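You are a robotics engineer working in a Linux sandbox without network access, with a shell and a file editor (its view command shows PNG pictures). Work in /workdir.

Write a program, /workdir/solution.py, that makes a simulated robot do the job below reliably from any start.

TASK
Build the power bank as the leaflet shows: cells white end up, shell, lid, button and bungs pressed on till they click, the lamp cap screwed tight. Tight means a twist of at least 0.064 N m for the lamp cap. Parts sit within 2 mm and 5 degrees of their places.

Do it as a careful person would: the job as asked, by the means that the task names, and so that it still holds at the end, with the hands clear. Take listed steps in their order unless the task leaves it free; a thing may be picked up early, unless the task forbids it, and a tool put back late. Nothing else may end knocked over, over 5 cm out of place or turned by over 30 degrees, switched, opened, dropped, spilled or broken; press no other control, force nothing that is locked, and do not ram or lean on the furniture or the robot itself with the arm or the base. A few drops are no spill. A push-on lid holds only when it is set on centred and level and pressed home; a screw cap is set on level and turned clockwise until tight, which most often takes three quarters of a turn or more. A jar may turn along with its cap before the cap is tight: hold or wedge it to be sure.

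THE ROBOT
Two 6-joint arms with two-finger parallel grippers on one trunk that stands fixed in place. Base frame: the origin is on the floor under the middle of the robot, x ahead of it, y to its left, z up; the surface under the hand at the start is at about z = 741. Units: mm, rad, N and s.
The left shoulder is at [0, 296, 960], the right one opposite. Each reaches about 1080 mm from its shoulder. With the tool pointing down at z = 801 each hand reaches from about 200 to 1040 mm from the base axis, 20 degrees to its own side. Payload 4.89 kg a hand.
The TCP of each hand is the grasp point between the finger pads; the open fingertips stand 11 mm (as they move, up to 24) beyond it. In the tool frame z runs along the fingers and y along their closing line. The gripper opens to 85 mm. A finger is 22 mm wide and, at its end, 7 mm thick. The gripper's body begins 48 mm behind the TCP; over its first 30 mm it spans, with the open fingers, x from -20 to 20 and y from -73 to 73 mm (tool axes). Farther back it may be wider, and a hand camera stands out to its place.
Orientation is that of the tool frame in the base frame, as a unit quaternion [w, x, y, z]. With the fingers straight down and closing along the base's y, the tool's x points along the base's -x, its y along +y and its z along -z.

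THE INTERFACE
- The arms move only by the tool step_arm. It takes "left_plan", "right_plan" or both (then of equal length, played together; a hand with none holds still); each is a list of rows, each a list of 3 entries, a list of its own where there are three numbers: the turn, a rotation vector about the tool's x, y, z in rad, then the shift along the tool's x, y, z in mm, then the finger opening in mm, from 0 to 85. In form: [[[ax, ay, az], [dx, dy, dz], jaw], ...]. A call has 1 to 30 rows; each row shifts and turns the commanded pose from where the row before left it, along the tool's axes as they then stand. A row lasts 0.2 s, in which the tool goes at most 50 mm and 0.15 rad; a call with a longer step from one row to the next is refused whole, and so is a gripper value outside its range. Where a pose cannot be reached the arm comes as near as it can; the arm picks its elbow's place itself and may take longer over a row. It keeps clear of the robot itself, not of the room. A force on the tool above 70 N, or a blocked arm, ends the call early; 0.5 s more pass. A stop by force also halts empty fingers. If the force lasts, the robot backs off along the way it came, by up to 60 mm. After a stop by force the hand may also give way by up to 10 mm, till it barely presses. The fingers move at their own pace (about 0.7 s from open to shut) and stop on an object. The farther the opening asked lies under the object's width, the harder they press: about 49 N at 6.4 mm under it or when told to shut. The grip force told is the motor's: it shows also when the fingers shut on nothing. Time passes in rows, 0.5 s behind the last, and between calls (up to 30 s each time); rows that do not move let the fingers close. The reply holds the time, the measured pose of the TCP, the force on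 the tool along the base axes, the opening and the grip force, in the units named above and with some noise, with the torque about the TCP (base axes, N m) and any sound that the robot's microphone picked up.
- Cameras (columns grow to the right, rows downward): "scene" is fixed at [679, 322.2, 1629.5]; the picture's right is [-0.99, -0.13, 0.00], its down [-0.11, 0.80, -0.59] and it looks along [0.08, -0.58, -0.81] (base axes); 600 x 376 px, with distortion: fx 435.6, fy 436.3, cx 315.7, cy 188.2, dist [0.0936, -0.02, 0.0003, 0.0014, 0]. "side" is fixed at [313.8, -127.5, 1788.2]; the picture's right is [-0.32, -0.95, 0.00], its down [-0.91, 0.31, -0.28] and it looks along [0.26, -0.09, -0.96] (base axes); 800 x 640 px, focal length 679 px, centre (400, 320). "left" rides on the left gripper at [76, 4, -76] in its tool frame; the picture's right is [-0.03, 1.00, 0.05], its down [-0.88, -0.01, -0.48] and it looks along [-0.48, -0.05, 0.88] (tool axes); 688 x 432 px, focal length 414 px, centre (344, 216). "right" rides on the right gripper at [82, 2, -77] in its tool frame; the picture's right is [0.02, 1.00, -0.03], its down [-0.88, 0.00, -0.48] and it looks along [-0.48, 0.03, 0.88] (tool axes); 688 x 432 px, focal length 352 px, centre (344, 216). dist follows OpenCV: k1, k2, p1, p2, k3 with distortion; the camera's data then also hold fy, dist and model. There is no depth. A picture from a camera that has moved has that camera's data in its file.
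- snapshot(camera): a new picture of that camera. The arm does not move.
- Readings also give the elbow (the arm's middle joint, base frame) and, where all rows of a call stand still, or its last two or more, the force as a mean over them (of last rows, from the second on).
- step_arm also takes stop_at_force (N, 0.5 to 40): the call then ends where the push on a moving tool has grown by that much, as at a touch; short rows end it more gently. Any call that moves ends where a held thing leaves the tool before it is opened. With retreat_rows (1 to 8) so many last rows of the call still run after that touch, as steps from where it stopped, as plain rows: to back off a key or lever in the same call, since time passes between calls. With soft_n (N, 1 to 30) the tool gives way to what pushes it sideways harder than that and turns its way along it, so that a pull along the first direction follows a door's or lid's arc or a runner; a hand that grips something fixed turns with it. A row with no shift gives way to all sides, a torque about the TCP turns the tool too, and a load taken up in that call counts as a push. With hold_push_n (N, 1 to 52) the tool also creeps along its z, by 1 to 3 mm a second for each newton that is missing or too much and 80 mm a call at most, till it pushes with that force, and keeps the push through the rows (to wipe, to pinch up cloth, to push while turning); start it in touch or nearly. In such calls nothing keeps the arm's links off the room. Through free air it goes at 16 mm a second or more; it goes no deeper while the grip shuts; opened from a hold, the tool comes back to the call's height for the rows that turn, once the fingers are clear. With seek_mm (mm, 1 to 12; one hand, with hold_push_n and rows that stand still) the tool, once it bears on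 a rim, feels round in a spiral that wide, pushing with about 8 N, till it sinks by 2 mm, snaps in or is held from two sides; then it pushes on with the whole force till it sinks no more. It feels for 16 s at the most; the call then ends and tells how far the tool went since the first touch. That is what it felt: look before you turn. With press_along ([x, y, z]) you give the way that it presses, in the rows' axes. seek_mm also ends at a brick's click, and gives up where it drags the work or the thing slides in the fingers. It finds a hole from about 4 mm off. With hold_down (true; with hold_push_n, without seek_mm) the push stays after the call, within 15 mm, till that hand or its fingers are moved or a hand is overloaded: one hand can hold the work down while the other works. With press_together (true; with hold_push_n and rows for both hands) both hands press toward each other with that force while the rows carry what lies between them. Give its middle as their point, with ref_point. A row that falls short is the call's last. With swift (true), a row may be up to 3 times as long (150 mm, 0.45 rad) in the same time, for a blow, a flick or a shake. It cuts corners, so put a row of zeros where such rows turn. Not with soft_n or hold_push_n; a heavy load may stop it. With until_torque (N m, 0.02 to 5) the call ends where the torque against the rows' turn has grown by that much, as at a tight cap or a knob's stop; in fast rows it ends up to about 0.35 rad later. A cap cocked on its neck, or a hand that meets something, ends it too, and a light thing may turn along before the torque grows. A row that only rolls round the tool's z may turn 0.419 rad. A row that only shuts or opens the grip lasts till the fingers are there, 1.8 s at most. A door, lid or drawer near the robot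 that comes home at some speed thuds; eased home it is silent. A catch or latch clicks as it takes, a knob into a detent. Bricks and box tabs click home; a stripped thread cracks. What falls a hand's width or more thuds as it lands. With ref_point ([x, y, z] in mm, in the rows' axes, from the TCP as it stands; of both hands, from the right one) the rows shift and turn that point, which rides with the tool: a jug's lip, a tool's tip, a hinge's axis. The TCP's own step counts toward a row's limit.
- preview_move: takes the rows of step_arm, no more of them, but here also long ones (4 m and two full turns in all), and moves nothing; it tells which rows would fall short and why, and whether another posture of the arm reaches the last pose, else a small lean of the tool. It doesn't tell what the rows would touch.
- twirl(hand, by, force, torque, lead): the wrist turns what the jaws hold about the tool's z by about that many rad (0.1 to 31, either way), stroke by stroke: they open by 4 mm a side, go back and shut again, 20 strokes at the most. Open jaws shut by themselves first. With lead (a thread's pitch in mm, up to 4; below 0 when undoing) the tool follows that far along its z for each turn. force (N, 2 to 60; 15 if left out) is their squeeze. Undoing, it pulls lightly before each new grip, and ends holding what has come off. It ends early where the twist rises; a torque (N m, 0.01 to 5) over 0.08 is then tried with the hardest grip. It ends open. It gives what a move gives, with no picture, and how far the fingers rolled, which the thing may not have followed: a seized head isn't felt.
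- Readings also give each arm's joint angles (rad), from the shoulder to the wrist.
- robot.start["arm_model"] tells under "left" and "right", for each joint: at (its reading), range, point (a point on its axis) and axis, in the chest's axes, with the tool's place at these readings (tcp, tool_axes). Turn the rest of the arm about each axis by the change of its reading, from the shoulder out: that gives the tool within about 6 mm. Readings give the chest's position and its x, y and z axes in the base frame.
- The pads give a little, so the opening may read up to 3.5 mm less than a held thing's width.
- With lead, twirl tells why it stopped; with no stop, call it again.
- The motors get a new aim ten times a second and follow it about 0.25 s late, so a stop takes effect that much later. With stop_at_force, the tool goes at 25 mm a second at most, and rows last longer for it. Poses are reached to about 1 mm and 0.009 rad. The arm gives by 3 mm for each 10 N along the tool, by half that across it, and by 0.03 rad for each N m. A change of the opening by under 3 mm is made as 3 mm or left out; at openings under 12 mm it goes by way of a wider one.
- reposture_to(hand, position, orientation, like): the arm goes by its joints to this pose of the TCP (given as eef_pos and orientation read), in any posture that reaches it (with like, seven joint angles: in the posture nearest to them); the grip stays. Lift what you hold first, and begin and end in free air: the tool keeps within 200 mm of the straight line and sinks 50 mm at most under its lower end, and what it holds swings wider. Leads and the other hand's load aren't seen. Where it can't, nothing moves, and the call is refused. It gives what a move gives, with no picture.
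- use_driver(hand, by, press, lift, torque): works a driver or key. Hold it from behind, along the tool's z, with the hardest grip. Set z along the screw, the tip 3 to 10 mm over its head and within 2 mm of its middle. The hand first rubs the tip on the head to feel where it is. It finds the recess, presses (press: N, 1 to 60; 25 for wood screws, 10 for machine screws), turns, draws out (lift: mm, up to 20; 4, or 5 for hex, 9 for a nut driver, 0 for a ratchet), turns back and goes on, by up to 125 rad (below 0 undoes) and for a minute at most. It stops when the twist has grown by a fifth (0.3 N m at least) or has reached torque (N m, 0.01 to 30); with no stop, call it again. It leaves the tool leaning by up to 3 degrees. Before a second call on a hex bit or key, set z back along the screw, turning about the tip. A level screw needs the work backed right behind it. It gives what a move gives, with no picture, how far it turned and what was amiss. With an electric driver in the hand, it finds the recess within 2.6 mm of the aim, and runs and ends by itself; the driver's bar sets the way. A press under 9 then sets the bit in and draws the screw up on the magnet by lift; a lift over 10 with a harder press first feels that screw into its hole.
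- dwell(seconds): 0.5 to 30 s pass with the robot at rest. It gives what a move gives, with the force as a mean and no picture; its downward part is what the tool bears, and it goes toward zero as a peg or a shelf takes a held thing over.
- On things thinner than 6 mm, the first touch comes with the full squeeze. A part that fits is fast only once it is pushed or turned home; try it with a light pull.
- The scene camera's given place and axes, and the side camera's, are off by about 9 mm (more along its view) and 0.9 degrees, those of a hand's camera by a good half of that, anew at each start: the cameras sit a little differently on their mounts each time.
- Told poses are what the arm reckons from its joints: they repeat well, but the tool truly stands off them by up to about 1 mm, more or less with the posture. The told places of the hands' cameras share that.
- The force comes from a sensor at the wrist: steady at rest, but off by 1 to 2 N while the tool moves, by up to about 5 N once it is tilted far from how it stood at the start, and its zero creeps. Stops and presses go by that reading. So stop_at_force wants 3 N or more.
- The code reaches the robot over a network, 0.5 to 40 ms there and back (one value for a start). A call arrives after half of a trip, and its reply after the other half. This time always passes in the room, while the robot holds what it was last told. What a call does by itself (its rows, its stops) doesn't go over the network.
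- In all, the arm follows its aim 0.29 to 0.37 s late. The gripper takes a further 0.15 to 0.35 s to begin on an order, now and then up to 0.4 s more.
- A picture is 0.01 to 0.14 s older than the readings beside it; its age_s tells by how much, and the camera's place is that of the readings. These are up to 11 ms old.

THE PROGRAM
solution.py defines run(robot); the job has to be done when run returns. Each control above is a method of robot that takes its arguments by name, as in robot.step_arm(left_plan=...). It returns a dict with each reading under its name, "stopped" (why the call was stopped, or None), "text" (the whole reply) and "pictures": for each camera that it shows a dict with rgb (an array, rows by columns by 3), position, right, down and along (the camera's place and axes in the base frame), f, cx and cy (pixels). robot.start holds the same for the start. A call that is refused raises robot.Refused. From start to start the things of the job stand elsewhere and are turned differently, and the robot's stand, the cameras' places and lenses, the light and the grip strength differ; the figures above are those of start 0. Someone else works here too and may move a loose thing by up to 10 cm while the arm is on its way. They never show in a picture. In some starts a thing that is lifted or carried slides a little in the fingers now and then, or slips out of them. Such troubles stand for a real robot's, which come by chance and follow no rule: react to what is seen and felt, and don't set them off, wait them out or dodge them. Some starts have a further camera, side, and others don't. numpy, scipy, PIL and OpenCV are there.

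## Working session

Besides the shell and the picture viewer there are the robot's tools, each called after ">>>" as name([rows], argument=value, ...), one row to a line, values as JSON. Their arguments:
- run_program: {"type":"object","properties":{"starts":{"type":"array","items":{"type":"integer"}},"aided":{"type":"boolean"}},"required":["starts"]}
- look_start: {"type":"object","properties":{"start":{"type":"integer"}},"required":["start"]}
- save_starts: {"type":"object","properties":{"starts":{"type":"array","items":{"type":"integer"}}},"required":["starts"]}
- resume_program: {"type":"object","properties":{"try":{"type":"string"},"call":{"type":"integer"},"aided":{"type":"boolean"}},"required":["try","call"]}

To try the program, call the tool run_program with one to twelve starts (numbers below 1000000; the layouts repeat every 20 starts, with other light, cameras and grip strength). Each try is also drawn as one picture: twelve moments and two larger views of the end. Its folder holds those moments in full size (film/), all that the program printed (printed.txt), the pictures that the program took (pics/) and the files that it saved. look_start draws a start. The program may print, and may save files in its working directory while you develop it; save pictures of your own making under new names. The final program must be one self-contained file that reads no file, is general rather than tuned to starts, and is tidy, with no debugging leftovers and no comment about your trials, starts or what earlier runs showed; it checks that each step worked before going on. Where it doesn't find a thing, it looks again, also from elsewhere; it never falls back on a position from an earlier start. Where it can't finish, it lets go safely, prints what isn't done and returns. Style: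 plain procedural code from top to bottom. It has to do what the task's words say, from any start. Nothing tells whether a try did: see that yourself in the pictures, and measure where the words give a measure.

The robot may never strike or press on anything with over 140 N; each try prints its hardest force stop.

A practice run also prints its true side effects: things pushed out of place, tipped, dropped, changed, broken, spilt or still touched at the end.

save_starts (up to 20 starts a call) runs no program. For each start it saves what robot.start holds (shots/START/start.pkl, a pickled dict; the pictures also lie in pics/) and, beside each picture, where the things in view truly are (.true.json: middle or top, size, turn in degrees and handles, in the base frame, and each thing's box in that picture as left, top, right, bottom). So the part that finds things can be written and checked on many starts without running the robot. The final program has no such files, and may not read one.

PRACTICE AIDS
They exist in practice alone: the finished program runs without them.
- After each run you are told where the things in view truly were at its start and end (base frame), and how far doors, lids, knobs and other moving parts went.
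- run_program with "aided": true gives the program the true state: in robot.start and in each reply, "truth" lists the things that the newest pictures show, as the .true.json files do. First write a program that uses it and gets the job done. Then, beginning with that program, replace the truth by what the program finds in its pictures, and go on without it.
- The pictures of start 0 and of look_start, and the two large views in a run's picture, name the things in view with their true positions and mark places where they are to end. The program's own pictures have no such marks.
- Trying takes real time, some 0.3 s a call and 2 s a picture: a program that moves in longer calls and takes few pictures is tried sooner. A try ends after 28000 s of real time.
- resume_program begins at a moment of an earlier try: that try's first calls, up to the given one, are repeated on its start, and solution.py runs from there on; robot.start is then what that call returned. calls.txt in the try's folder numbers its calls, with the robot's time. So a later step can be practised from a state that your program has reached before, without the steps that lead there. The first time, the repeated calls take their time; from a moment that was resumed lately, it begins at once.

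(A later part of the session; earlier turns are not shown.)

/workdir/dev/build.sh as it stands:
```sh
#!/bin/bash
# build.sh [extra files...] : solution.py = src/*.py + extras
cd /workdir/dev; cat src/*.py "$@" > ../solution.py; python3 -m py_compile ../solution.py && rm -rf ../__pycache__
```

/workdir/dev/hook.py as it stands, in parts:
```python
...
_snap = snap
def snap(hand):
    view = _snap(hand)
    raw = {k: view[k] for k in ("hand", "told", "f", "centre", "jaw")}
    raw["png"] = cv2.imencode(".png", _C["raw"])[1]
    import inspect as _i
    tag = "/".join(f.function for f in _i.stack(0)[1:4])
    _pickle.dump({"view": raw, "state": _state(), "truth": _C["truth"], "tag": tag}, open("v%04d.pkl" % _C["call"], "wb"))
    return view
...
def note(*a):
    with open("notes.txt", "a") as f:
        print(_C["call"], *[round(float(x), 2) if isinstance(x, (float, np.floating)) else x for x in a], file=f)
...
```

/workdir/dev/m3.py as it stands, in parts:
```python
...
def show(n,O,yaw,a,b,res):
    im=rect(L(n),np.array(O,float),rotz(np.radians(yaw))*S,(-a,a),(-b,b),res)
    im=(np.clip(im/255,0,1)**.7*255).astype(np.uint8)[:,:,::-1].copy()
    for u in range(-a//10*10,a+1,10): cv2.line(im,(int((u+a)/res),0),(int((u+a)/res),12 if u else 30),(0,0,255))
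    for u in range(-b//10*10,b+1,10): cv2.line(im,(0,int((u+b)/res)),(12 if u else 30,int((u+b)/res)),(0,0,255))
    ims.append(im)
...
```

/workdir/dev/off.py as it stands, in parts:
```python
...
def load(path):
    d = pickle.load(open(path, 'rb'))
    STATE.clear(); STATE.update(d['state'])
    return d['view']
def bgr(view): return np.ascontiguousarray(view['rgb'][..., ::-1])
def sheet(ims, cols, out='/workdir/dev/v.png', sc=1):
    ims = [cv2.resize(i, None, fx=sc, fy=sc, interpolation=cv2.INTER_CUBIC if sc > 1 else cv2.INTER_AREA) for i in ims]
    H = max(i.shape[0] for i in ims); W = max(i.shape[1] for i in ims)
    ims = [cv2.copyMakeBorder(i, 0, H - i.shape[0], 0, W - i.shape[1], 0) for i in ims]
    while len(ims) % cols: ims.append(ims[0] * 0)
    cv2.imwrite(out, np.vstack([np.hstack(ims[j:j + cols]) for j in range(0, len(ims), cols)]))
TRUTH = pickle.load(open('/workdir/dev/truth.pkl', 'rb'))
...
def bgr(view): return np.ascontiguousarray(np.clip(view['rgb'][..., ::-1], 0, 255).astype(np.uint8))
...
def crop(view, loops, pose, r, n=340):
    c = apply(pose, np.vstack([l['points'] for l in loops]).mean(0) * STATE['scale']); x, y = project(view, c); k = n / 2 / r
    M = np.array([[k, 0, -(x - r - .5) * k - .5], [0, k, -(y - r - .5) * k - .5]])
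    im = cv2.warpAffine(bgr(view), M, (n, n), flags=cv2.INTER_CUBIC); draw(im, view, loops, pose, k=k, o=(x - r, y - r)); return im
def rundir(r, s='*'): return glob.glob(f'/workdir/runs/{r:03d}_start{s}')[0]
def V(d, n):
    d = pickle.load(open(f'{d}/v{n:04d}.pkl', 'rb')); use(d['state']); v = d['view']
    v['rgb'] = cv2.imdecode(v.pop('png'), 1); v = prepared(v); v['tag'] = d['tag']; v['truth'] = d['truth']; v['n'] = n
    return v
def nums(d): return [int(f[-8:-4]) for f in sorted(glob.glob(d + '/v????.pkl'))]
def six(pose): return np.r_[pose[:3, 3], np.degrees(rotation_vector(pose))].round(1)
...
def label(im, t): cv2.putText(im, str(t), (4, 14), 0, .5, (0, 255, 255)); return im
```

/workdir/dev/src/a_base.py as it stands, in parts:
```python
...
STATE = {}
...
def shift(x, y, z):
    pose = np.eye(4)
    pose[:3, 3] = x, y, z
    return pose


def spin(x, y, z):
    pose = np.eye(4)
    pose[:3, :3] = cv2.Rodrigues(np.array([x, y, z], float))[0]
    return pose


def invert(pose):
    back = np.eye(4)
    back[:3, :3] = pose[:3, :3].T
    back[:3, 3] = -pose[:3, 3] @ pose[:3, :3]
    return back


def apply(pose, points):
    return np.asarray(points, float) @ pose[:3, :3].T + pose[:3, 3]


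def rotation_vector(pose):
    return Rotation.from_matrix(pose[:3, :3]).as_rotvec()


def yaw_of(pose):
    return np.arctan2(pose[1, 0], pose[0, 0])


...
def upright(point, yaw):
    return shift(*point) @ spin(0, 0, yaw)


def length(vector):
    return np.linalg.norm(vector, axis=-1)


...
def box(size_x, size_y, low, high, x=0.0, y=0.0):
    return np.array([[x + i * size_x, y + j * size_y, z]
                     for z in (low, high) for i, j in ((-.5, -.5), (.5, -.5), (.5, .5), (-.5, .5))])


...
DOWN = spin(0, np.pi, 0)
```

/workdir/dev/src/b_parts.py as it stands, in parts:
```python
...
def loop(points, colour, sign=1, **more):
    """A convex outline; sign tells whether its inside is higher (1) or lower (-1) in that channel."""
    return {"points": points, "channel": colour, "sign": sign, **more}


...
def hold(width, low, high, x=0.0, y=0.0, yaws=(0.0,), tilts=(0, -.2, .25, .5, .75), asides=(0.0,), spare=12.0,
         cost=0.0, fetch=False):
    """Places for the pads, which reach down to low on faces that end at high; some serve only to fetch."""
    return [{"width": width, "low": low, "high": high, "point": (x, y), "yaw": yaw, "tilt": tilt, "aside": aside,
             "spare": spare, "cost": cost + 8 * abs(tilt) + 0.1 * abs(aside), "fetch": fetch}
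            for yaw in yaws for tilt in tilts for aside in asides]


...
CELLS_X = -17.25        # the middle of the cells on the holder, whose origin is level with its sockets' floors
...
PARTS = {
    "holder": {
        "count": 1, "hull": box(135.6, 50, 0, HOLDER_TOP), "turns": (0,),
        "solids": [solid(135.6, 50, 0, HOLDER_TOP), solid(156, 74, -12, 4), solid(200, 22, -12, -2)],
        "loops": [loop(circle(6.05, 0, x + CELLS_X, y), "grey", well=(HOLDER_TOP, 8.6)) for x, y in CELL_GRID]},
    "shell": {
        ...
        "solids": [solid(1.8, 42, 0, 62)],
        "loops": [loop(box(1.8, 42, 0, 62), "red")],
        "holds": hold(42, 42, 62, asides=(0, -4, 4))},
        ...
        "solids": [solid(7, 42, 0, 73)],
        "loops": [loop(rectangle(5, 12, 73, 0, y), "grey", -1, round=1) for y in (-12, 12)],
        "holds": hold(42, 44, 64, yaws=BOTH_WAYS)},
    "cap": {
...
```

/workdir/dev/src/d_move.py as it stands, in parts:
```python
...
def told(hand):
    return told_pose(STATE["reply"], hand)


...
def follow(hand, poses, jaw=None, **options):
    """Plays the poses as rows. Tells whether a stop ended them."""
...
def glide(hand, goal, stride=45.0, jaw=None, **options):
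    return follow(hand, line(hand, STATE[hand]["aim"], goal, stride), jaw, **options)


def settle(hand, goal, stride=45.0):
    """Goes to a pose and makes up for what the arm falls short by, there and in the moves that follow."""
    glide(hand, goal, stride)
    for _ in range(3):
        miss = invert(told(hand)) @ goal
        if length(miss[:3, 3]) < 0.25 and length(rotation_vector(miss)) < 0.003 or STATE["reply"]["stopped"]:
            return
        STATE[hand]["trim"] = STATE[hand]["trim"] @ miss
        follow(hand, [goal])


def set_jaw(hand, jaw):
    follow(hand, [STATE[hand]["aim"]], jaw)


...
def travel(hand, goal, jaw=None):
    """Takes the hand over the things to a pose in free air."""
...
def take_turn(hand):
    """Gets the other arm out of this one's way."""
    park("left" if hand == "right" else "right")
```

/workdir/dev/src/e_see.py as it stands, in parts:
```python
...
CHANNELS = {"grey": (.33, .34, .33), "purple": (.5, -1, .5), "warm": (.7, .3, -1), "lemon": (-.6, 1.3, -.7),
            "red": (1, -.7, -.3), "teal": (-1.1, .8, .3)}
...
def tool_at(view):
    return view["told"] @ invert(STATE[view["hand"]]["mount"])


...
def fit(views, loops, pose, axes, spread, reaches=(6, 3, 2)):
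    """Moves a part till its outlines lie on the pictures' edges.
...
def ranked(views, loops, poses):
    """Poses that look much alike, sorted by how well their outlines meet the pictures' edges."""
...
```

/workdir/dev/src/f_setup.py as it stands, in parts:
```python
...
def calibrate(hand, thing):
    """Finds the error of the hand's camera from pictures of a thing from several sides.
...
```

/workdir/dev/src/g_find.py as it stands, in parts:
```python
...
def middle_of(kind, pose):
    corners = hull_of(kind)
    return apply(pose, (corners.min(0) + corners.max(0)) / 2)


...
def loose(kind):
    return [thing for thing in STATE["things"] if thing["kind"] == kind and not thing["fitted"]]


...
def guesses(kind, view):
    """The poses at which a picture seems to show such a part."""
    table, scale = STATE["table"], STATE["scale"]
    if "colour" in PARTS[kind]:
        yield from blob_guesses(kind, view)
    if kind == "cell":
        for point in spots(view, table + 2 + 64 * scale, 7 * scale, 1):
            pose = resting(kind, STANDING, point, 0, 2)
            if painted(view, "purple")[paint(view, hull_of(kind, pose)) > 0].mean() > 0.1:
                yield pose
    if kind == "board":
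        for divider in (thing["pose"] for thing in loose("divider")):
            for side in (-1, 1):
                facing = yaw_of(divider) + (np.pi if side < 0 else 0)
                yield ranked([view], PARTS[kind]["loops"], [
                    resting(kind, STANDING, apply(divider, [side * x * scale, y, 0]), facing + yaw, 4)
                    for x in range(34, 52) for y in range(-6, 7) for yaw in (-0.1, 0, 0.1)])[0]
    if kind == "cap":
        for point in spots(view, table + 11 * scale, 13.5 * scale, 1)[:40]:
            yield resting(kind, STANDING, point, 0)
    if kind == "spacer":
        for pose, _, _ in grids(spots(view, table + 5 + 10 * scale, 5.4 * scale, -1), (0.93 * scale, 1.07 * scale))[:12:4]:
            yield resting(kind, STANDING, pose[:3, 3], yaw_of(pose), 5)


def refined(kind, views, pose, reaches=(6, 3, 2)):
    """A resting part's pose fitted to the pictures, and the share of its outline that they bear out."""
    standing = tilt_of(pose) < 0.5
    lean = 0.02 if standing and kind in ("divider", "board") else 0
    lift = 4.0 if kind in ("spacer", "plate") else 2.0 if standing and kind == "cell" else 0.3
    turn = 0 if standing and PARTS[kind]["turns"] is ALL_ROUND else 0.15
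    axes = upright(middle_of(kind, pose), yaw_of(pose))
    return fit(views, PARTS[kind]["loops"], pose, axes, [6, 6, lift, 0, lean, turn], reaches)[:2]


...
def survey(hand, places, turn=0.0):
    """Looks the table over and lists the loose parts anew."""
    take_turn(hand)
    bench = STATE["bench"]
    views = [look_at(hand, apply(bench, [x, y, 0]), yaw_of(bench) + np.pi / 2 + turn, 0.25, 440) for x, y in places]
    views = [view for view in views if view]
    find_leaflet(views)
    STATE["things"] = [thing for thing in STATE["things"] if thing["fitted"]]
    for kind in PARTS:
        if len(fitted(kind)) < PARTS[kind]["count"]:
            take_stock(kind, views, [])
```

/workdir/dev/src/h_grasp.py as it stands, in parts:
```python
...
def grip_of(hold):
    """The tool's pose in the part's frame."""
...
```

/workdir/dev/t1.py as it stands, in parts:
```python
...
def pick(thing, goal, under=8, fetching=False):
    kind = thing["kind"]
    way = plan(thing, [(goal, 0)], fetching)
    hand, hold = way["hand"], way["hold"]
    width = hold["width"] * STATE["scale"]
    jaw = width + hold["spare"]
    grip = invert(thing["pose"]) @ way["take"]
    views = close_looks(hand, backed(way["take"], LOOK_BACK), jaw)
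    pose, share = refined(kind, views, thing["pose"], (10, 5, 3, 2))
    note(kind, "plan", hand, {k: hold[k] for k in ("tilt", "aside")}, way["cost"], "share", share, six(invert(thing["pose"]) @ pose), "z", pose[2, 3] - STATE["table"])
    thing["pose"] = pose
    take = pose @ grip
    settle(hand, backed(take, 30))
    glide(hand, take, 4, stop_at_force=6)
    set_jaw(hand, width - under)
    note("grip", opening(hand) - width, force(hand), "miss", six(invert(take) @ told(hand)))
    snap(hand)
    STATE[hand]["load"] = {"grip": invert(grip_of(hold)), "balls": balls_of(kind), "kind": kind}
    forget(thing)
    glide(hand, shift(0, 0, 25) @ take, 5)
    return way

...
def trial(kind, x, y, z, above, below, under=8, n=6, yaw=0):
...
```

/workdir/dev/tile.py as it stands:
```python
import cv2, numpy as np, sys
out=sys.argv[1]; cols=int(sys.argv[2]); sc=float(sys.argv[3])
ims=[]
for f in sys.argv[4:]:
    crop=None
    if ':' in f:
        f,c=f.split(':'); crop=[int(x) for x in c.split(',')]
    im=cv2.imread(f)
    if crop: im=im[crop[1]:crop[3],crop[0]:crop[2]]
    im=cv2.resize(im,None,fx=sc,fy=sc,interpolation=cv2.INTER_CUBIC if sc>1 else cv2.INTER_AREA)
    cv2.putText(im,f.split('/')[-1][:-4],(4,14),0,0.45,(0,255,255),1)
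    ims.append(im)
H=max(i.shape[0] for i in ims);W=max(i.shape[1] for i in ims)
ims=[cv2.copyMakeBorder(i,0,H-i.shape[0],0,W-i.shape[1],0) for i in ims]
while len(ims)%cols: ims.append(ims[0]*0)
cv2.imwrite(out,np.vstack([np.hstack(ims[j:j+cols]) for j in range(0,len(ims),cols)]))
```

```bash
cd /workdir/runs/014_start21; cat notes.txt; sed -n 4,20p log.txt | cut -c1-200; cd ../../dev; cat > show.py <<'E'
# show.py run start cols scale n1 n2 ...
exec(open('/workdir/dev/off.py').read())
d=rundir(int(sys.argv[1]),sys.argv[2]); ns=[int(a) for a in sys.argv[5:]]
ims=[label(bgr(V(d,n)),n) for n in ns]; sheet(ims,int(sys.argv[3]),sc=float(sys.argv[4]))
E
ls ../runs/014_start21/v*| xargs -n1 basename | tr '\n' ' '
```

```text
197 divider plan right {'tilt': 0, 'aside': 0} 0.93 share 0.73 [ 0.4 -0.6  0.6 -0.  -0.7  0.6] z 3.61
203 grip 0.15 [ 0.1 -0.2  0.5] miss [-0.1  0.5 -0.2 -0.2 -0.2 -0.1]
211 hover miss [ 0.4  0.7  0.5 -0.  -0.2  0.2]
213 down True [0.6 0.4 2.7 0.  0.  0.2] z -0.51 [0.6 0.6 2. ]
220 placed 0.79 [ 0.4  0.   0.   0.  -0.  -0.7]
220 MARK divider
224 board plan right {'tilt': 0, 'aside': 0.0} 0.79 share 0.96 [ 1.2 -0.1  0.3 -0.  -1.2  0.1] z 4.32
230 grip -0.35 [0.3 0.1 0.7] miss [-0.1 -0.1 -0.   0.2  0.2  0.5]
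238 hover miss [ 0.8  0.6  0.2 -0.   0.4  0.2]
240 down True [-0.1  0.6 -9.6  0.   0.2  0.2] z 10.89 [0.  0.9 0.5]
247 placed 0.29 [0.1 5.6 0.8 3.7 0.2 4.8]
247 MARK board
199 step_ r  368.0 [892.8, -129.5, 845.7] F [-0.1, 0.5, -0.1] M [-0.08, -0.04, 0.0] o 57.1 0.1 
200 step_ r  368.8 [893.1, -129.3, 847.1] F [-0.1, 0.7, 0.4] M [-0.09, 0.0, 0.0] o 57.1 0.0 
201 step_ r  369.6 [893.1, -129.3, 847.0] F [0.2, 0.5, 0.3] M [-0.08, 0.02, 0.01] o 57.1 0.0 
202 step_ r {'stop_at_force': 6} 371.7 [892.0, -130.1, 816.6] F [0.2, 0.5, 0.5] M [-0.07, 0.01, 0.0] o 57.1 0.1 
203 step_ r  372.9 [892.1, -129.8, 816.8] F [0.1, -0.2, 0.5] M [-0.05, 0.03, -0.02] o 45.6 16.8 
205 step_ r  374.5 [892.3, -129.8, 841.8] F [0.2, 0.6, -0.3] M [-0.09, 0.04, -0.03] o 45.6 18.0 
206 step_ r  377.9 [745.3, -327.2, 899.3] F [0.4, 0.2, 0.5] M [-0.02, 0.05, -0.01] o 45.6 18.2 
208 step_ r  379.8 [745.6, -326.7, 844.4] F [0.1, 0.5, 0.7] M [-0.07, 0.01, 0.0] o 45.6 16.9 
209 step_ r  380.5 [745.5, -326.7, 844.4] F [0.1, 0.3, 0.9] M [-0.05, 0.01, 0.0] o 45.6 17.0 
210 step_ r  381.3 [746.8, -325.8, 844.4] F [0.2, 0.5, 0.5] M [-0.09, 0.03, -0.01] o 45.6 17.4 
211 step_ r  382.1 [745.0, -326.8, 843.8] F [0.4, 0.2, 0.3] M [-0.03, 0.05, -0.01] o 45.6 16.9 
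213 step_ r {'stop_at_force': 6} 387.3 [745.3, -327.1, 825.6] F [0.6, 0.6, 2.0] M [-0.09, 0.12, 0.0] o 45.6 17.2 stopped in row 23 (right hand): the force on the tool changed by as much as was asked; 
215 step_ r  388.9 [745.3, -327.1, 825.6] F [0.5, 0.5, 1.0] M [-0.08, 0.08, -0.01] o 52.4 0.0 
216 step_ r  390.3 [745.4, -326.4, 858.1] F [-0.1, 0.4, -0.2] M [-0.07, -0.03, -0.01] o 52.4 0.1 
217 step_ r  394.5 [746.0, -326.6, 891.4] F [0.4, 0.6, 0.8] M [-0.09, 0.04, 0.0] o 85.1 0.0 
219 step_ r  398.7 [745.8, -326.2, 888.1] F [0.1, 0.0, 0.8] M [-0.01, 0.02, -0.02] o 85.1 0.1 
221 step_ r  402.8 [878.8, -174.7, 900.6] F [-0.2, 0.3, 0.2] M [-0.05, -0.01, -0.02] o 57.1 0.0 
v0195.pkl v0197.pkl v0204.pkl v0207.pkl v0212.pkl v0214.pkl v0218.pkl v0220.pkl v0222.pkl v0224.pkl v0231.pkl v0234.pkl v0239.pkl v0241.pkl v0245.pkl v0247.pkl 
```

```bash
cd /workdir/dev; python3 show.py 14 21 2 1 224 231 241 245
```

```text
(no output)
```

View /workdir/dev/v.png

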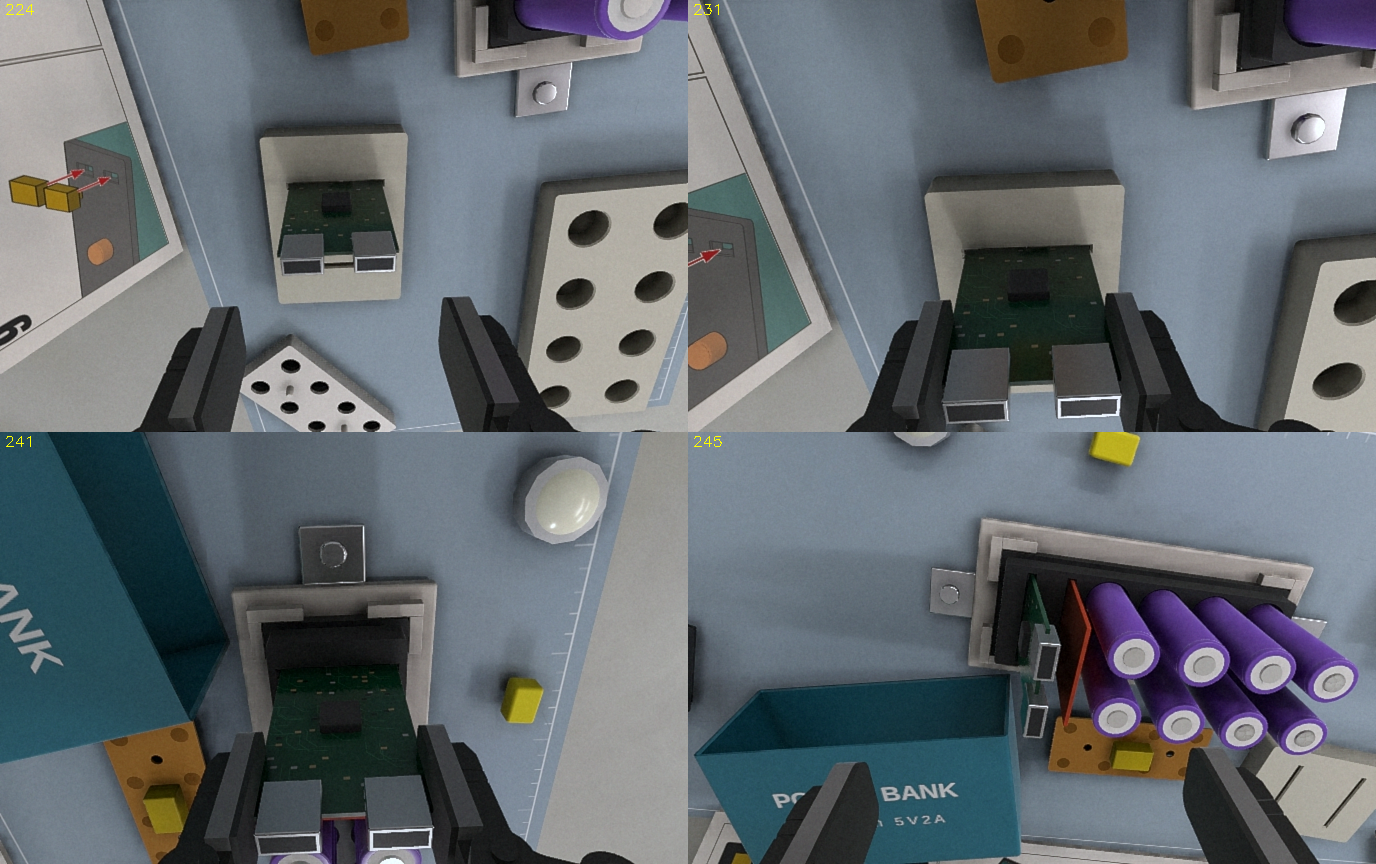

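```bash
cd /workdir/dev; cat > t2.py <<'E'
def resumed():
    hand = "right"; STATE[hand]["load"] = None
    rng = np.random.default_rng(1)
    def err(goal): return np.r_[told(hand)[:3, 3] - goal[:3, 3], np.degrees(rotation_vector(told(hand) @ invert(goal)))].round(1)
    R = {}
    for i in range(10):
        goal = upright(apply(STATE["bench"], [rng.uniform(-60, 60), rng.uniform(-30, 30), 160]), rng.uniform(-1.5, 1.5)) @ DOWN
        for name in "ABCD":
            travel(hand, shift(*rng.uniform(-60, 60, 2), 60) @ goal @ spin(0, 0, rng.uniform(-.3, .3)))
            travel(hand, shift(0, 0, 50) @ goal)
            E = []
            if name == "A":
                glide(hand, goal, 10); E.append(err(goal))
                for k in range(4):
                    STATE[hand]["trim"] = invert(goal) @ shift(*(goal - told(hand))[:3, 3]) @ goal @ STATE[hand]["trim"]
                    follow(hand, [goal]); E.append(err(goal))
            if name == "B":
                for z in (16, 12, 8, 4, 0):
                    g = shift(0, 0, z) @ goal
                    glide(hand, g, 10 if z == 16 else 1); E.append(err(g))
            if name == "C":
                for z in (16, 12, 8, 4, 0):
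                    g = shift(0, 0, z) @ goal
                    glide(hand, g, 10 if z == 16 else 1); E.append(err(g))
                    STATE[hand]["trim"] = invert(g) @ shift(*0.7 * (g - told(hand))[:3, 3]) @ g @ STATE[hand]["trim"]
            if name == "D":
                glide(hand, goal, 10); E.append(err(goal))
                for k in range(2):
                    follow(hand, [goal] * 5); E.append(err(goal))
                for k in range(2):
                    glide(hand, shift(0, 0, 10) @ goal); glide(hand, goal, 2); E.append(err(goal))
            R.setdefault(name, []).append(E)
    for k, v in R.items():
        v = np.array(v); note(k, "rms xy", np.sqrt((v[..., :2] ** 2).sum(-1).mean(0)), "z", np.sqrt((v[..., 2] ** 2).mean(0)), "\n", v[:4, :, :2].reshape(4, -1))
    _pickle.dump(R, open("R.pkl", "wb"))
E
./build.sh t1.py t2.py hook.py resume.py
```

```text
(no output)
```

>>> resume_program(try="013_start21", call=193)

```text
start 21: the program ran to its end; ended at 807 s after 300 calls; force stops 0; side effects: none; picture: runs/015_start21/film.png
truly, at the start (base frame, mm): purple cell middle [625.0, 54.0, 781.0], turned -103.0 degrees; purple cell middle [854.0, -33.0, 781.0], turned -28.0 degrees; purple cell middle [734.0, -16.0, 785.0], turned -18.0 degrees; purple cell middle [778.0, -26.0, 785.0], turned -121.0 degrees; purple cell middle [724.0, -59.0, 785.0], turned 6.0 degrees; purple cell middle [768.0, -69.0, 785.0], turned -63.0 degrees; purple cell middle [638.0, -153.0, 781.0], turned -92.0 degrees; purple cell middle [710.0, -167.0, 781.0], turned 79.0 degrees; fibre divider middle [892.0, -131.0, 784.0], turned -106.0 degrees; charging board middle [879.0, -176.0, 790.0], turned -106.0 degrees; cell spacer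 middle [942.0, -21.0, 754.0], turned 114.0 degrees; contact plate middle [842.0, -282.0, 762.0], turned -98.0 degrees; case shell middle [834.0, -431.0, 775.0], turned -88.0 degrees; case lid middle [747.0, -608.0, 755.0], turned 67.0 degrees; lamp cap middle [648.0, -389.0, 754.0], turned 43.0 degrees; button cap middle [503.0, -506.0, 751.0], turned -89.0 degrees
truly, at the end (base frame, mm): purple cell middle [744.0, -252.0, 794.0], turned -68.0 degrees; purple cell middle [776.0, -230.0, 794.0], turned -52.0 degrees; purple cell middle [739.0, -279.0, 794.0], turned 17.0 degrees; purple cell middle [763.0, -310.0, 794.0], turned 169.0 degrees; purple cell middle [767.0, -283.0, 794.0], turned -64.0 degrees; purple cell middle [735.0, -306.0, 794.0], turned -28.0 degrees; purple cell middle [749.0, -226.0, 794.0], turned -101.0 degrees; purple cell middle [772.0, -256.0, 794.0], turned 9.0 degrees; fibre divider middle [892.0, -131.0, 784.0], turned -106.0 degrees; charging board middle [879.0, -176.0, 790.0], turned -106.0 degrees; cell spacer middle [942.0, -21.0, 754.0], turned 114.0 degrees; contact plate middle [842.0, -282.0, 762.0], turned -98.0 degrees; case shell middle [834.0, -431.0, 775.0], turned -88.0 degrees; case lid middle [747.0, -608.0, 755.0], turned 67.0 degrees; lamp cap middle [648.0, -389.0, 754.0], turned 43.0 degrees; button cap middle [503.0, -506.0, 751.0], turned -89.0 degrees
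```

```bash
cd /workdir/runs/015_start21; cat notes.txt; python3 -c "
import pickle,numpy as np
np.set_printoptions(suppress=True,linewidth=150)
R=pickle.load(open('R.pkl','rb'))
for k in 'AB': print(np.hstack([np.array(R[k][i]) for i in range(3)]))"
```

```text
493 A rms xy [0.56 0.56 0.52 0.43 0.69] z [0.35 0.29 0.25 0.26 0.54] 
 [[-0.4  0.2  0.7 -0.  -0.1  0.2 -0.1  0.2 -0.2 -0.9]
 [-0.8  0.4  0.3 -0.8  0.4  0.3  0.4  0.4 -0.6 -0.8]
 [-0.3 -0.1 -0.2 -0.1 -0.2 -0.1 -0.2 -0.1  1.   0. ]
 [-0.6  0.2  0.3  0.1 -0.7  0.1  0.3  0.1  0.3  0.3]]
493 B rms xy [0.57 0.56 0.55 0.49 0.44] z [0.48 0.63 0.57 0.52 0.48] 
 [[-0.   0.3 -0.1 -0.1  0.2 -0.3  0.1 -0.1  0.2 -0. ]
 [-0.   0.1 -0.1  0.1 -0.2  0.   0.2  0.1  0.3  0. ]
 [-0.6 -0.1 -0.4  0.2 -0.5 -0.1 -0.5  0.2 -0.3  0. ]
 [-1.  -0.  -1.1  0.1 -0.9 -0.  -0.8  0.2 -0.7  0.1]]
493 C rms xy [0.54 0.45 0.48 0.37 0.58] z [0.46 0.41 0.35 0.4  0.39] 
 [[-0.1 -0.1 -0.1  0.2 -0.  -0.  -0.  -0.   0.1 -0.2]
 [-0.3 -0.2 -0.2 -0.3  0.2  0.7  0.1 -0.4  0.5 -0.3]
 [-0.5 -0.1 -0.3 -0.1  0.1 -0.2  0.2 -0.3 -0.1  0. ]
 [-0.7  0.6  0.1 -0.5  0.2  0.7  0.  -0.3  0.  -0.4]]
493 D rms xy [0.56 0.56 0.56 0.48 0.53] z [0.41 0.38 0.38 0.55 0.55] 
 [[-0.6 -0.1 -0.6 -0.2 -0.6 -0.2 -0.2 -0.3  0.1 -0.1]
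 [-0.   0.  -0.1  0.  -0.1  0.  -0.   0.  -0.   0.3]
 [-0.6  0.3 -0.5  0.3 -0.5  0.3 -0.3  0.3 -0.6  0.5]
 [-0.7  0.8 -0.7  0.8 -0.7  0.8 -0.5  0.4 -0.6  0.6]]
[[-0.4  0.2  0.3 -0.2 -0.   0.2 -0.8  0.4  0.2  0.1 -0.1 -0.  -0.3 -0.1 -0.2  0.1 -0.1 -0. ]
 [ 0.7 -0.  -0.  -0.2 -0.   0.2  0.3 -0.8 -0.1  0.1 -0.1 -0.  -0.2 -0.1 -0.   0.1 -0.1 -0. ]
 [-0.1  0.2  0.2 -0.2 -0.   0.2  0.4  0.3  0.1  0.1 -0.1 -0.1 -0.2 -0.1 -0.   0.1 -0.1 -0. ]
 [-0.1  0.2  0.1 -0.2 -0.   0.2  0.4  0.4 -0.   0.1 -0.1 -0.1 -0.2 -0.1 -0.   0.1 -0.1 -0. ]
 [-0.2 -0.9 -0.8 -0.2 -0.   0.2 -0.6 -0.8 -0.2  0.1 -0.1 -0.   1.   0.   0.4  0.1 -0.1 -0. ]]
[[-0.   0.3 -0.  -0.2 -0.   0.1 -0.   0.1 -0.2  0.   0.2  0.2 -0.6 -0.1 -0.4  0.2  0.2  0.2]
 [-0.1 -0.1 -0.6 -0.2 -0.   0.1 -0.1  0.1  0.5  0.   0.2  0.2 -0.4  0.2  0.2  0.2  0.2  0.2]
 [ 0.2 -0.3  0.3 -0.2 -0.   0.1 -0.2  0.  -0.   0.   0.2  0.2 -0.5 -0.1 -0.1  0.2  0.2  0.2]
 [ 0.1 -0.1 -0.5 -0.2 -0.   0.1  0.2  0.1 -0.3  0.   0.2  0.2 -0.5  0.2 -0.5  0.2  0.2  0.2]
 [ 0.2 -0.   0.1 -0.2 -0.   0.1  0.3  0.  -0.2  0.   0.2  0.2 -0.3  0.   0.3  0.2  0.2  0.2]]
```

```bash
cd /workdir/dev; python3 - <<'E'
p='src/d_move.py'; t=open(p).read()
old=t[t.index('def settle('):t.index('def set_jaw(')]
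t=t.replace(old,'''def settle(hand, goal, stride=45.0):
    """Goes to a pose and makes up for what the arm misses it by sideways, also in the moves that follow."""
    arm = STATE[hand]
    point = arm["load"]["grip"][:3, 3] if arm["load"] else np.zeros(3)
    stopped = glide(hand, goal, stride)
    for _ in range(7):
        miss = (apply(goal, point) - apply(told(hand), point))[:2]
        if stopped or length(miss) < 0.33:
            break
        arm["trim"] = invert(goal) @ shift(*0.7 * miss, 0) @ goal @ arm["trim"]
        stopped = follow(hand, [goal])


''')
open(p,'w').write(t)
E
cat > q.py <<'E'
exec(open('off.py').read())
d=rundir(14); ims=[]
L=PARTS['board']['loops']+[loop(box(1.6,42,12,66),'grey',-1,round=2)]
vs=[V(d,222),V(d,224)]; p=loose('board')[0]['pose']
p,sh,_,_=fit(vs,L,p,upright(middle_of('board',p),yaw_of(p)),[5,5,1,0,.05,.1]); print(sh,six(invert(upright([*p[:2,3],STATE['table']],yaw_of(p)))@p))
for v in vs+[V(d,231)]: ims.append(crop(v,L,p,110,450))
vs=[V(d,245),V(d,247)]; H=STATE['things'][0]['pose']; p=H@shift(56*STATE['scale'],0,0)
p,sh,_,_=fit(vs,PARTS['board']['loops'],p,p,[0,2,2,0,.05,.1]); print(sh,six(invert(H)@p)/STATE['scale'])
for v in vs: ims.append(crop(v,L,p,110,450))
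ims.append(crop(V(d,239),L,shift(0,0,18)@p,110,450))
sheet(ims,3)
E
python3 q.py
```

```text
0.685 [ 0.   0.   4.4 -0.  -1.8 -0. ]
0.375 [56.   -0.37  0.    0.    1.48 -0.  ]
```

View /workdir/dev/v.png

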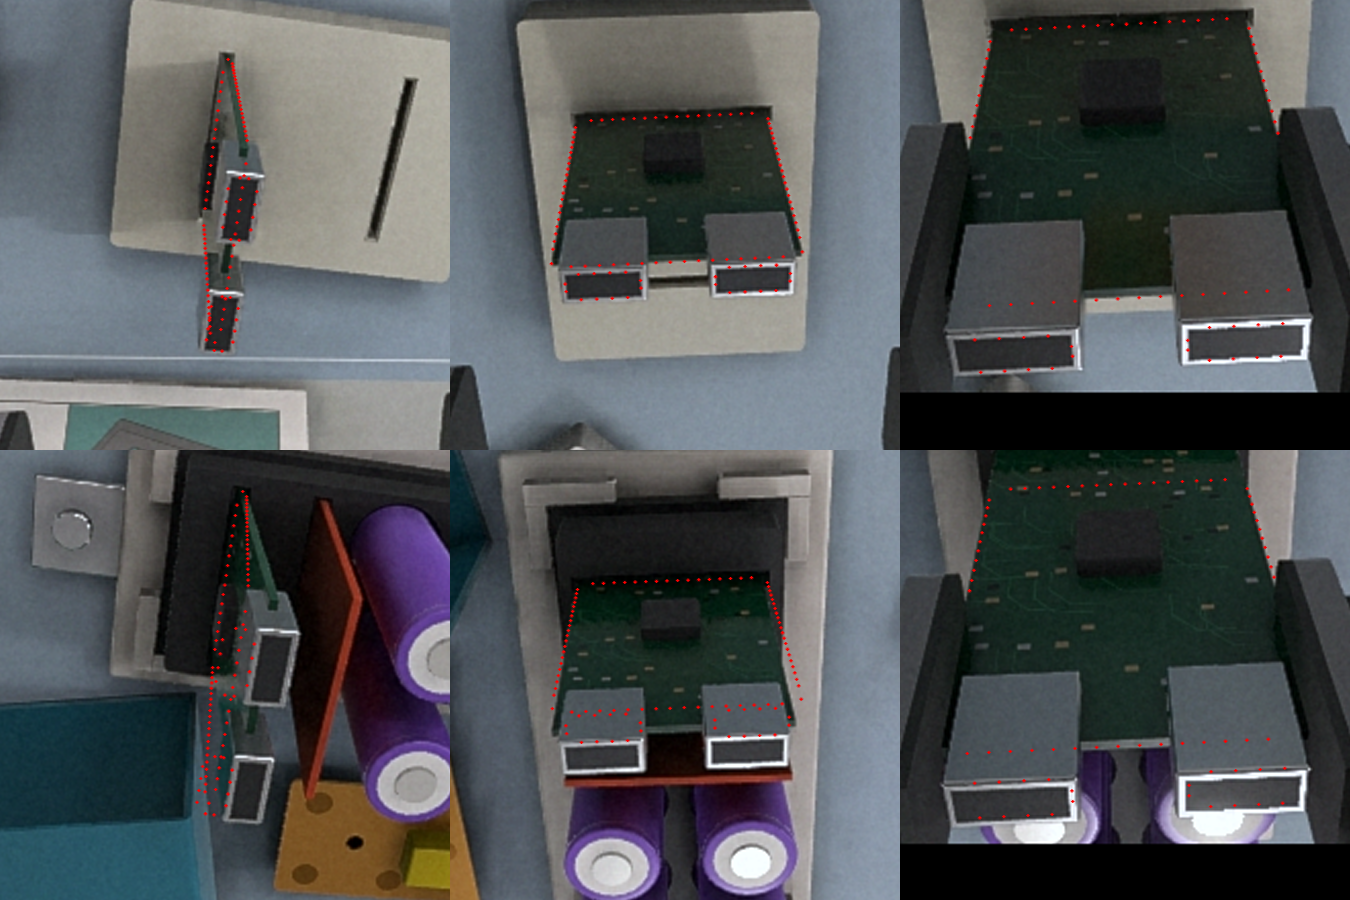

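```bash
cd /workdir/dev; cat > q.py <<'E'
exec(open('off.py').read())
o=[]
for L,T in TRUTH.items():
    b=[t for t in T if 'board' in t['name']][0]; dv=[t for t in T if 'divider' in t['name']][0]
    e=np.subtract(b['centre'],dv['centre']); o.append(int((np.degrees(np.arctan2(e[1],e[0]))-b['yaw']+90)%360-90))
print(o)
E
python3 q.py; find /workdir/runs -name "*.png" | grep -v film.png | head -40; ls /workdir/runs/00[2-5]*
```

```text
[0, 0, 0, 0, 0, 0, 0, 0, 0, 1, 0, 0, 0, 0, 0, 0, 0, 0, 0, 0]
/workdir/runs/007_start1/o3.png
/workdir/runs/007_start1/o0.png
/workdir/runs/007_start1/o1.png
/workdir/runs/007_start1/o2.png
/workdir/runs/014_start21/film/04_103s.png
/workdir/runs/014_start21/film/08_240s.png
/workdir/runs/014_start21/film/02_46s.png
/workdir/runs/014_start21/film/03_76s.png
/workdir/runs/014_start21/film/09_303s.png
/workdir/runs/014_start21/film/00_0s.png
/workdir/runs/014_start21/film/06_160s.png
/workdir/runs/014_start21/film/01_27s.png
/workdir/runs/014_start21/film/11_436s.png
/workdir/runs/014_start21/film/07_191s.png
/workdir/runs/014_start21/film/10_359s.png
/workdir/runs/014_start21/film/05_126s.png
/workdir/runs/014_start21/pics/263_right.png
/workdir/runs/014_start21/pics/252_right.png
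/workdir/runs/014_start21/pics/270_right.png
/workdir/runs/014_start21/pics/278_right.png
/workdir/runs/014_start21/pics/250_right.png
/workdir/runs/014_start21/pics/256_right.png
/workdir/runs/014_start21/pics/258_right.png
/workdir/runs/014_start21/pics/230_right.png
/workdir/runs/014_start21/pics/261_right.png
/workdir/runs/014_start21/pics/287_right.png
/workdir/runs/014_start21/pics/273_right.png
/workdir/runs/014_start21/pics/281_right.png
/workdir/runs/014_start21/pics/241_right.png
/workdir/runs/014_start21/pics/234_right.png
/workdir/runs/014_start21/pics/232_right.png
/workdir/runs/014_start21/pics/244_right.png
/workdir/runs/014_start21/pics/285_right.png
/workdir/runs/005_start1/pl0.png
/workdir/runs/005_start1/lid1.png
/workdir/runs/005_start1/h3.png
/workdir/runs/005_start1/b4.png
/workdir/runs/005_start1/pl1.png
/workdir/runs/005_start1/h5.png
/workdir/runs/005_start1/h4.png
/workdir/runs/002_start1:
pics

/workdir/runs/003_start0:
board.pkl
board.png
calls.txt
film.png
holder_obl.pkl
holder_obl.png
holder_top.pkl
holder_top.png
leaf_0.pkl
leaf_0.png
leaf_1.pkl
leaf_1.png
leaf_2.pkl
leaf_2.png
leaf_3.pkl
leaf_3.png
leaf_4.pkl
leaf_4.png
leaf_5.pkl
leaf_5.png
leaf_all.pkl
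leaf_all.png
lid.pkl
lid.png
plate.pkl
plate.png
printed.txt
shell.pkl
shell.png
solution.py

/workdir/runs/004_start1:
calls.txt
film.png
fing0.pkl
fing0.png
fing20.pkl
fing20.png
fing40.pkl
fing40.png
fing60.pkl
fing60.png
fing85.pkl
fing85.png
printed.txt
solution.py

/workdir/runs/005_start1:
b0.pkl
b0.png
b1.pkl
b1.png
b2.pkl
b2.png
b3.pkl
b3.png
b4.pkl
b4.png
bo0.pkl
bo0.png
bo1.pkl
bo1.png
bo2.pkl
bo2.png
but0.pkl
but0.png
c0.pkl
c0.png
c1.pkl
c1.png
c2.pkl
c2.png
calls.txt
film.png
h0.pkl
h0.png
h1.pkl
h1.png
h2.pkl
h2.png
h3.pkl
h3.png
h4.pkl
h4.png
h5.pkl
h5.png
h6.pkl
h6.png
lamp0.pkl
lamp0.png
lid0.pkl
lid0.png
lid1.pkl
lid1.png
pl0.pkl
pl0.png
pl1.pkl
pl1.png
printed.txt
sh0.pkl
sh0.png
solution.py
sp0.pkl
sp0.png
sp1.pkl
sp1.png
```

```bash
cd /workdir/dev; python3 tile.py v.png 2 1 ../runs/003_start0/leaf_[0-3].png
```

```text
(no output)
```

View /workdir/dev/v.png

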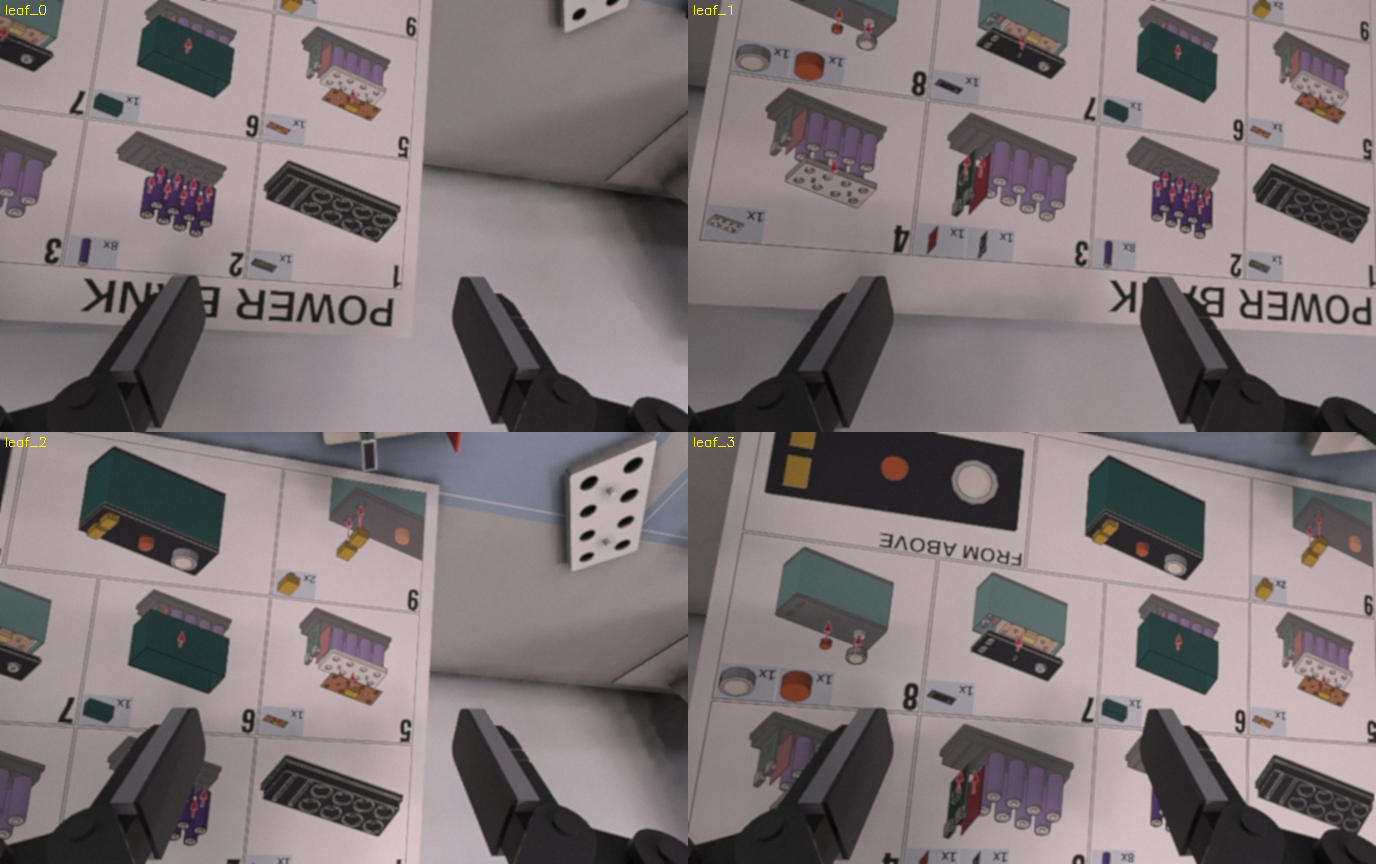

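```bash
cd /workdir/dev; python3 - <<'E'
p='src/b_parts.py'; t=open(p).read()
t=t.replace('''"grey", -1, round=1) for y in (-12, 12)],''','''"grey", -1, round=1) for y in (-12, 12)]
        + [loop(box(1.6, 42, 10.5, 65), "grey", -1, round=2)],''')
t=t.replace('''[loop(box(1.8, 42, 0, 62), "red")]''','''[loop(box(1.8, 42, 9, 62), "red")]''')
open(p,'w').write(t)
p='src/g_find.py'; t=open(p).read()
t=t.replace('''lean = 0.02 if''','''lean = 0.04 if''').replace('''yield ranked([view], PARTS[kind]["loops"], [''','''yield ranked([view], PARTS[kind]["loops"][:2], [''')
open(p,'w').write(t)
t=open('t1.py').read()
t=t[:t.index('def resumed')]+'''def resumed():
    STATE["right"]["load"] = None
    trial("divider", 38, 0, 0, 16, 8, 2)
    trial("board", 56, 0, 0, 16, 8, n=12)
    trial("spacer", CELLS_X, 0, 58, 11, 8, n=8)
    trial("plate", CELLS_X, 0, 68, 12, 8, n=8)
'''
t=t.replace('''    width = hold["width"] * STATE["scale"]
''','''    take_turn(hand)
    if not STATE[hand]["calibrated"]:
        pose, _ = calibrate(hand, thing); note("calib", six(invert(thing["pose"]) @ pose), six(STATE[hand]["error"]))
    width = hold["width"] * STATE["scale"]
''')
t=t.replace('''    snap(hand)
    STATE[hand]["load"] = {"grip": invert(grip_of(hold))''','''    snap(hand)
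    miss = invert(told(hand)) @ take
    miss = shift(miss[0, 3], 0, miss[2, 3]) @ spin(0, rotation_vector(miss)[1], 0)
    way["put"] = way["put"] @ invert(miss)
    STATE[hand]["load"] = {"grip": invert(grip_of(hold))''')
open('t1.py','w').write(t)
E
./build.sh t1.py hook.py resume.py
```

```text
(no output)
```

>>> resume_program(try="013_start21", call=193)

```text
start 21: the program crashed; ended at 448 s after 69 calls; force stops 0; side effects: none; picture: runs/016_start21/film.png
truly, at the start (base frame, mm): purple cell middle [625.0, 54.0, 781.0], turned -103.0 degrees; purple cell middle [854.0, -33.0, 781.0], turned -28.0 degrees; purple cell middle [734.0, -16.0, 785.0], turned -18.0 degrees; purple cell middle [778.0, -26.0, 785.0], turned -121.0 degrees; purple cell middle [724.0, -59.0, 785.0], turned 6.0 degrees; purple cell middle [768.0, -69.0, 785.0], turned -63.0 degrees; purple cell middle [638.0, -153.0, 781.0], turned -92.0 degrees; purple cell middle [710.0, -167.0, 781.0], turned 79.0 degrees; fibre divider middle [892.0, -131.0, 784.0], turned -106.0 degrees; charging board middle [879.0, -176.0, 790.0], turned -106.0 degrees; cell spacer middle [942.0, -21.0, 754.0], turned 114.0 degrees; contact plate middle [842.0, -282.0, 762.0], turned -98.0 degrees; case shell middle [834.0, -431.0, 775.0], turned -88.0 degrees; case lid middle [747.0, -608.0, 755.0], turned 67.0 degrees; lamp cap middle [648.0, -389.0, 754.0], turned 43.0 degrees; button cap middle [503.0, -506.0, 751.0], turned -89.0 degrees
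truly, at the end (base frame, mm): purple cell middle [744.0, -252.0, 794.0], turned -68.0 degrees; purple cell middle [776.0, -230.0, 794.0], turned -52.0 degrees; purple cell middle [739.0, -278.0, 794.0], turned 17.0 degrees; purple cell middle [763.0, -310.0, 794.0], turned 169.0 degrees; purple cell middle [768.0, -283.0, 794.0], turned -64.0 degrees; purple cell middle [735.0, -306.0, 794.0], turned -28.0 degrees; purple cell middle [749.0, -225.0, 794.0], turned -101.0 degrees; purple cell middle [772.0, -256.0, 794.0], turned 9.0 degrees; fibre divider middle [746.0, -327.0, 792.0], turned -100.0 degrees; charging board middle [734.0, -400.0, 755.0], turned 80.0 degrees; cell spacer middle [942.0, -21.0, 754.0], turned 114.0 degrees; contact plate middle [842.0, -282.0, 762.0], turned -98.0 degrees; case shell middle [834.0, -431.0, 775.0], turned -88.0 degrees; case lid middle [747.0, -608.0, 755.0], turned 67.0 degrees; lamp cap middle [648.0, -389.0, 754.0], turned 43.0 degrees; button cap middle [503.0, -506.0, 751.0], turned -89.0 degrees
Traceback (most recent call last):
  File "solution.py", line 1165, in run
    return resumed()
  File "solution.py", line 1107, in resumed
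    trial("spacer", CELLS_X, 0, 58, 11, 8, n=8)
    ~~~~~^^^^^^^^^^^^^^^^^^^^^^^^^^^^^^^^^^^^^^
  File "solution.py", line 1083, in trial
    way = pick(loose(kind)[0], goal, under)
  File "solution.py", line 1017, in pick
    hand, hold = way["hand"], way["hold"]
                 ~~~^^^^^^^^
TypeError: 'NoneType' object is not subscriptable
```

```bash
cd /workdir/runs/016_start21; cat notes.txt printed.txt
```

```text
197 divider plan right {'tilt': 0, 'aside': 0} 0.93 share 0.92 [ 0.5 -0.6  0.6 -0.  -0.9  0.6] z 3.64
207 grip 0.15 [0.2 0.3 0.7] miss [-0.  -0.3 -0.5 -0.2 -0.1 -0.3]
218 hover miss [ 0.   0.2 -0.2 -0.1 -0.  -0.2]
220 down True [ 0.4 -0.2  0.8 -0.1 -0.  -0.2] z -0.74 [0.3 0.4 1.4]
227 placed 0.84 [ 0.4 -0.   1.5  0.2  0.2 -0.5]
227 MARK divider
231 board plan right {'tilt': 0, 'aside': 0.0} 0.79 share 0.67 [ 3.8  0.  -0.  -0.  -2.7  0.3] z 3.96
241 grip -0.35 [0.5 0.6 2.7] miss [ 0.2 -0.1 -1.   0.3 -0.   0.5]
253 hover miss [-0.7 -0.1  0.6  0.2 -0.1  0.4]
255 down True [ -0.8  -0.4 -12.3   0.2  -0.1   0.2] z 11.34 [-0.1  0.5  1.6]
262 placed 0.2 [ 2.7  1.1 -1.7  0.9 -1.2 -1. ]
262 MARK board
Traceback (most recent call last):
  File "solution.py", line 1165, in run
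    return resumed()
  File "solution.py", line 1107, in resumed
    trial("spacer", CELLS_X, 0, 58, 11, 8, n=8)
    ~~~~~^^^^^^^^^^^^^^^^^^^^^^^^^^^^^^^^^^^^^^
  File "solution.py", line 1083, in trial
    way = pick(loose(kind)[0], goal, under)
  File "solution.py", line 1017, in pick
    hand, hold = way["hand"], way["hold"]
                 ~~~^^^^^^^^
TypeError: 'NoneType' object is not subscriptable
```

```bash
cd /workdir/dev; cat > q.py <<'E'
exec(open('off.py').read())
CHANNELS['green']=(-.6,1,-.4)
ims=[]
for r in (14,16):
    d=rundir(r)
    for n in nums(d):
        v=V(d,n); ld=STATE['right']['load']
        if ld and v['tag'].startswith('trial'):
            k=ld['kind']; T=tool_at(v); p=T@ld['grip']
            L=[loop(box(1.8,42,0,62),'red')] if k=='divider' else PARTS['board']['loops'][:2]+[loop(box(1.6,42,0,65),'green',round=2)]
            p=ranked([v],L,[T@shift(x,0,0)@spin(0,a,0)@ld['grip'] for x in np.arange(-3,3.1,.5) for a in np.arange(-.08,.081,.01)])[0]
            p,sh,_,_=fit([v],L,p,T,[3,.5,.3,.003,.1,.003],(4,2,2))
            H=STATE['things'][0]['pose']
            print(r,n,k,round(sh,2),six(invert(T@ld['grip'])@p),'in holder',apply(invert(H),p[:3,3])/STATE['scale'])
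            if k=='board' and len(ims)<6: ims.append(crop(v,L,p,130,450))
d=rundir(16); vs=[V(d,229),V(d,231)]; p0=loose('board')[0]['pose']; print(six(invert(upright(p0[:3,3],yaw_of(p0)))@p0))
p,sh=refined('board',vs,p0,(10,5,3,2))
for v in vs: ims.append(crop(v,PARTS['board']['loops'],p,90,450))
sheet(ims,3)
E
python3 q.py
```

```text
14 207 divider 1.0 [ 0.7 -0.2 -0.6  0.1  0.2 -0.2] in holder [37.49  0.09 67.22]
14 212 divider 1.0 [ 0.6 -0.2 -0.6  0.   0.3 -0.2] in holder [37.68 -0.29 16.1 ]
14 214 divider 0.61 [ 0.3 -0.2 -0.2  0.1  0.3 -0.1] in holder [38.22 -0.28 -0.5 ]
14 234 board 0.67 [ 0.6  0.  -1.2 -0.1 -1.   0. ] in holder [56.29 -0.36 66.57]
14 239 board 0.75 [ 0.9  0.1 -0.9 -0.1 -0.9  0.1] in holder [57.97 -0.2  15.97]
14 241 board 0.54 [ 0.7  0.1 -0.7 -0.1 -0.6  0. ] in holder [56.84 -0.43 10.53]
16 211 divider 1.0 [ 0.4 -0.1 -0.8  0.2  0.2 -0.3] in holder [37.63 -0.16 65.63]
16 219 divider 1.0 [ 0.3 -0.1 -0.7  0.2  0.3 -0.3] in holder [37.27 -0.29 14.8 ]
16 221 divider 0.63 [ 6.5  0.9  0.3  0.4 -5.7 -0.1] in holder [32.06 -0.87  0.06]
16 245 board 0.73 [-1.3  0.  -1.4 -0.1  0.4 -0. ] in holder [54.23  0.31 65.76]
16 254 board 0.76 [-1.4 -0.1 -1.5 -0.2  0.4 -0. ] in holder [53.87  0.5  14.05]
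16 256 board 0.72 [-1.5 -0.1 -1.4 -0.1  0.5 -0. ] in holder [53.88  0.43 11.34]
[ 0.   0.   0.   0.   0.2 -0. ]
```

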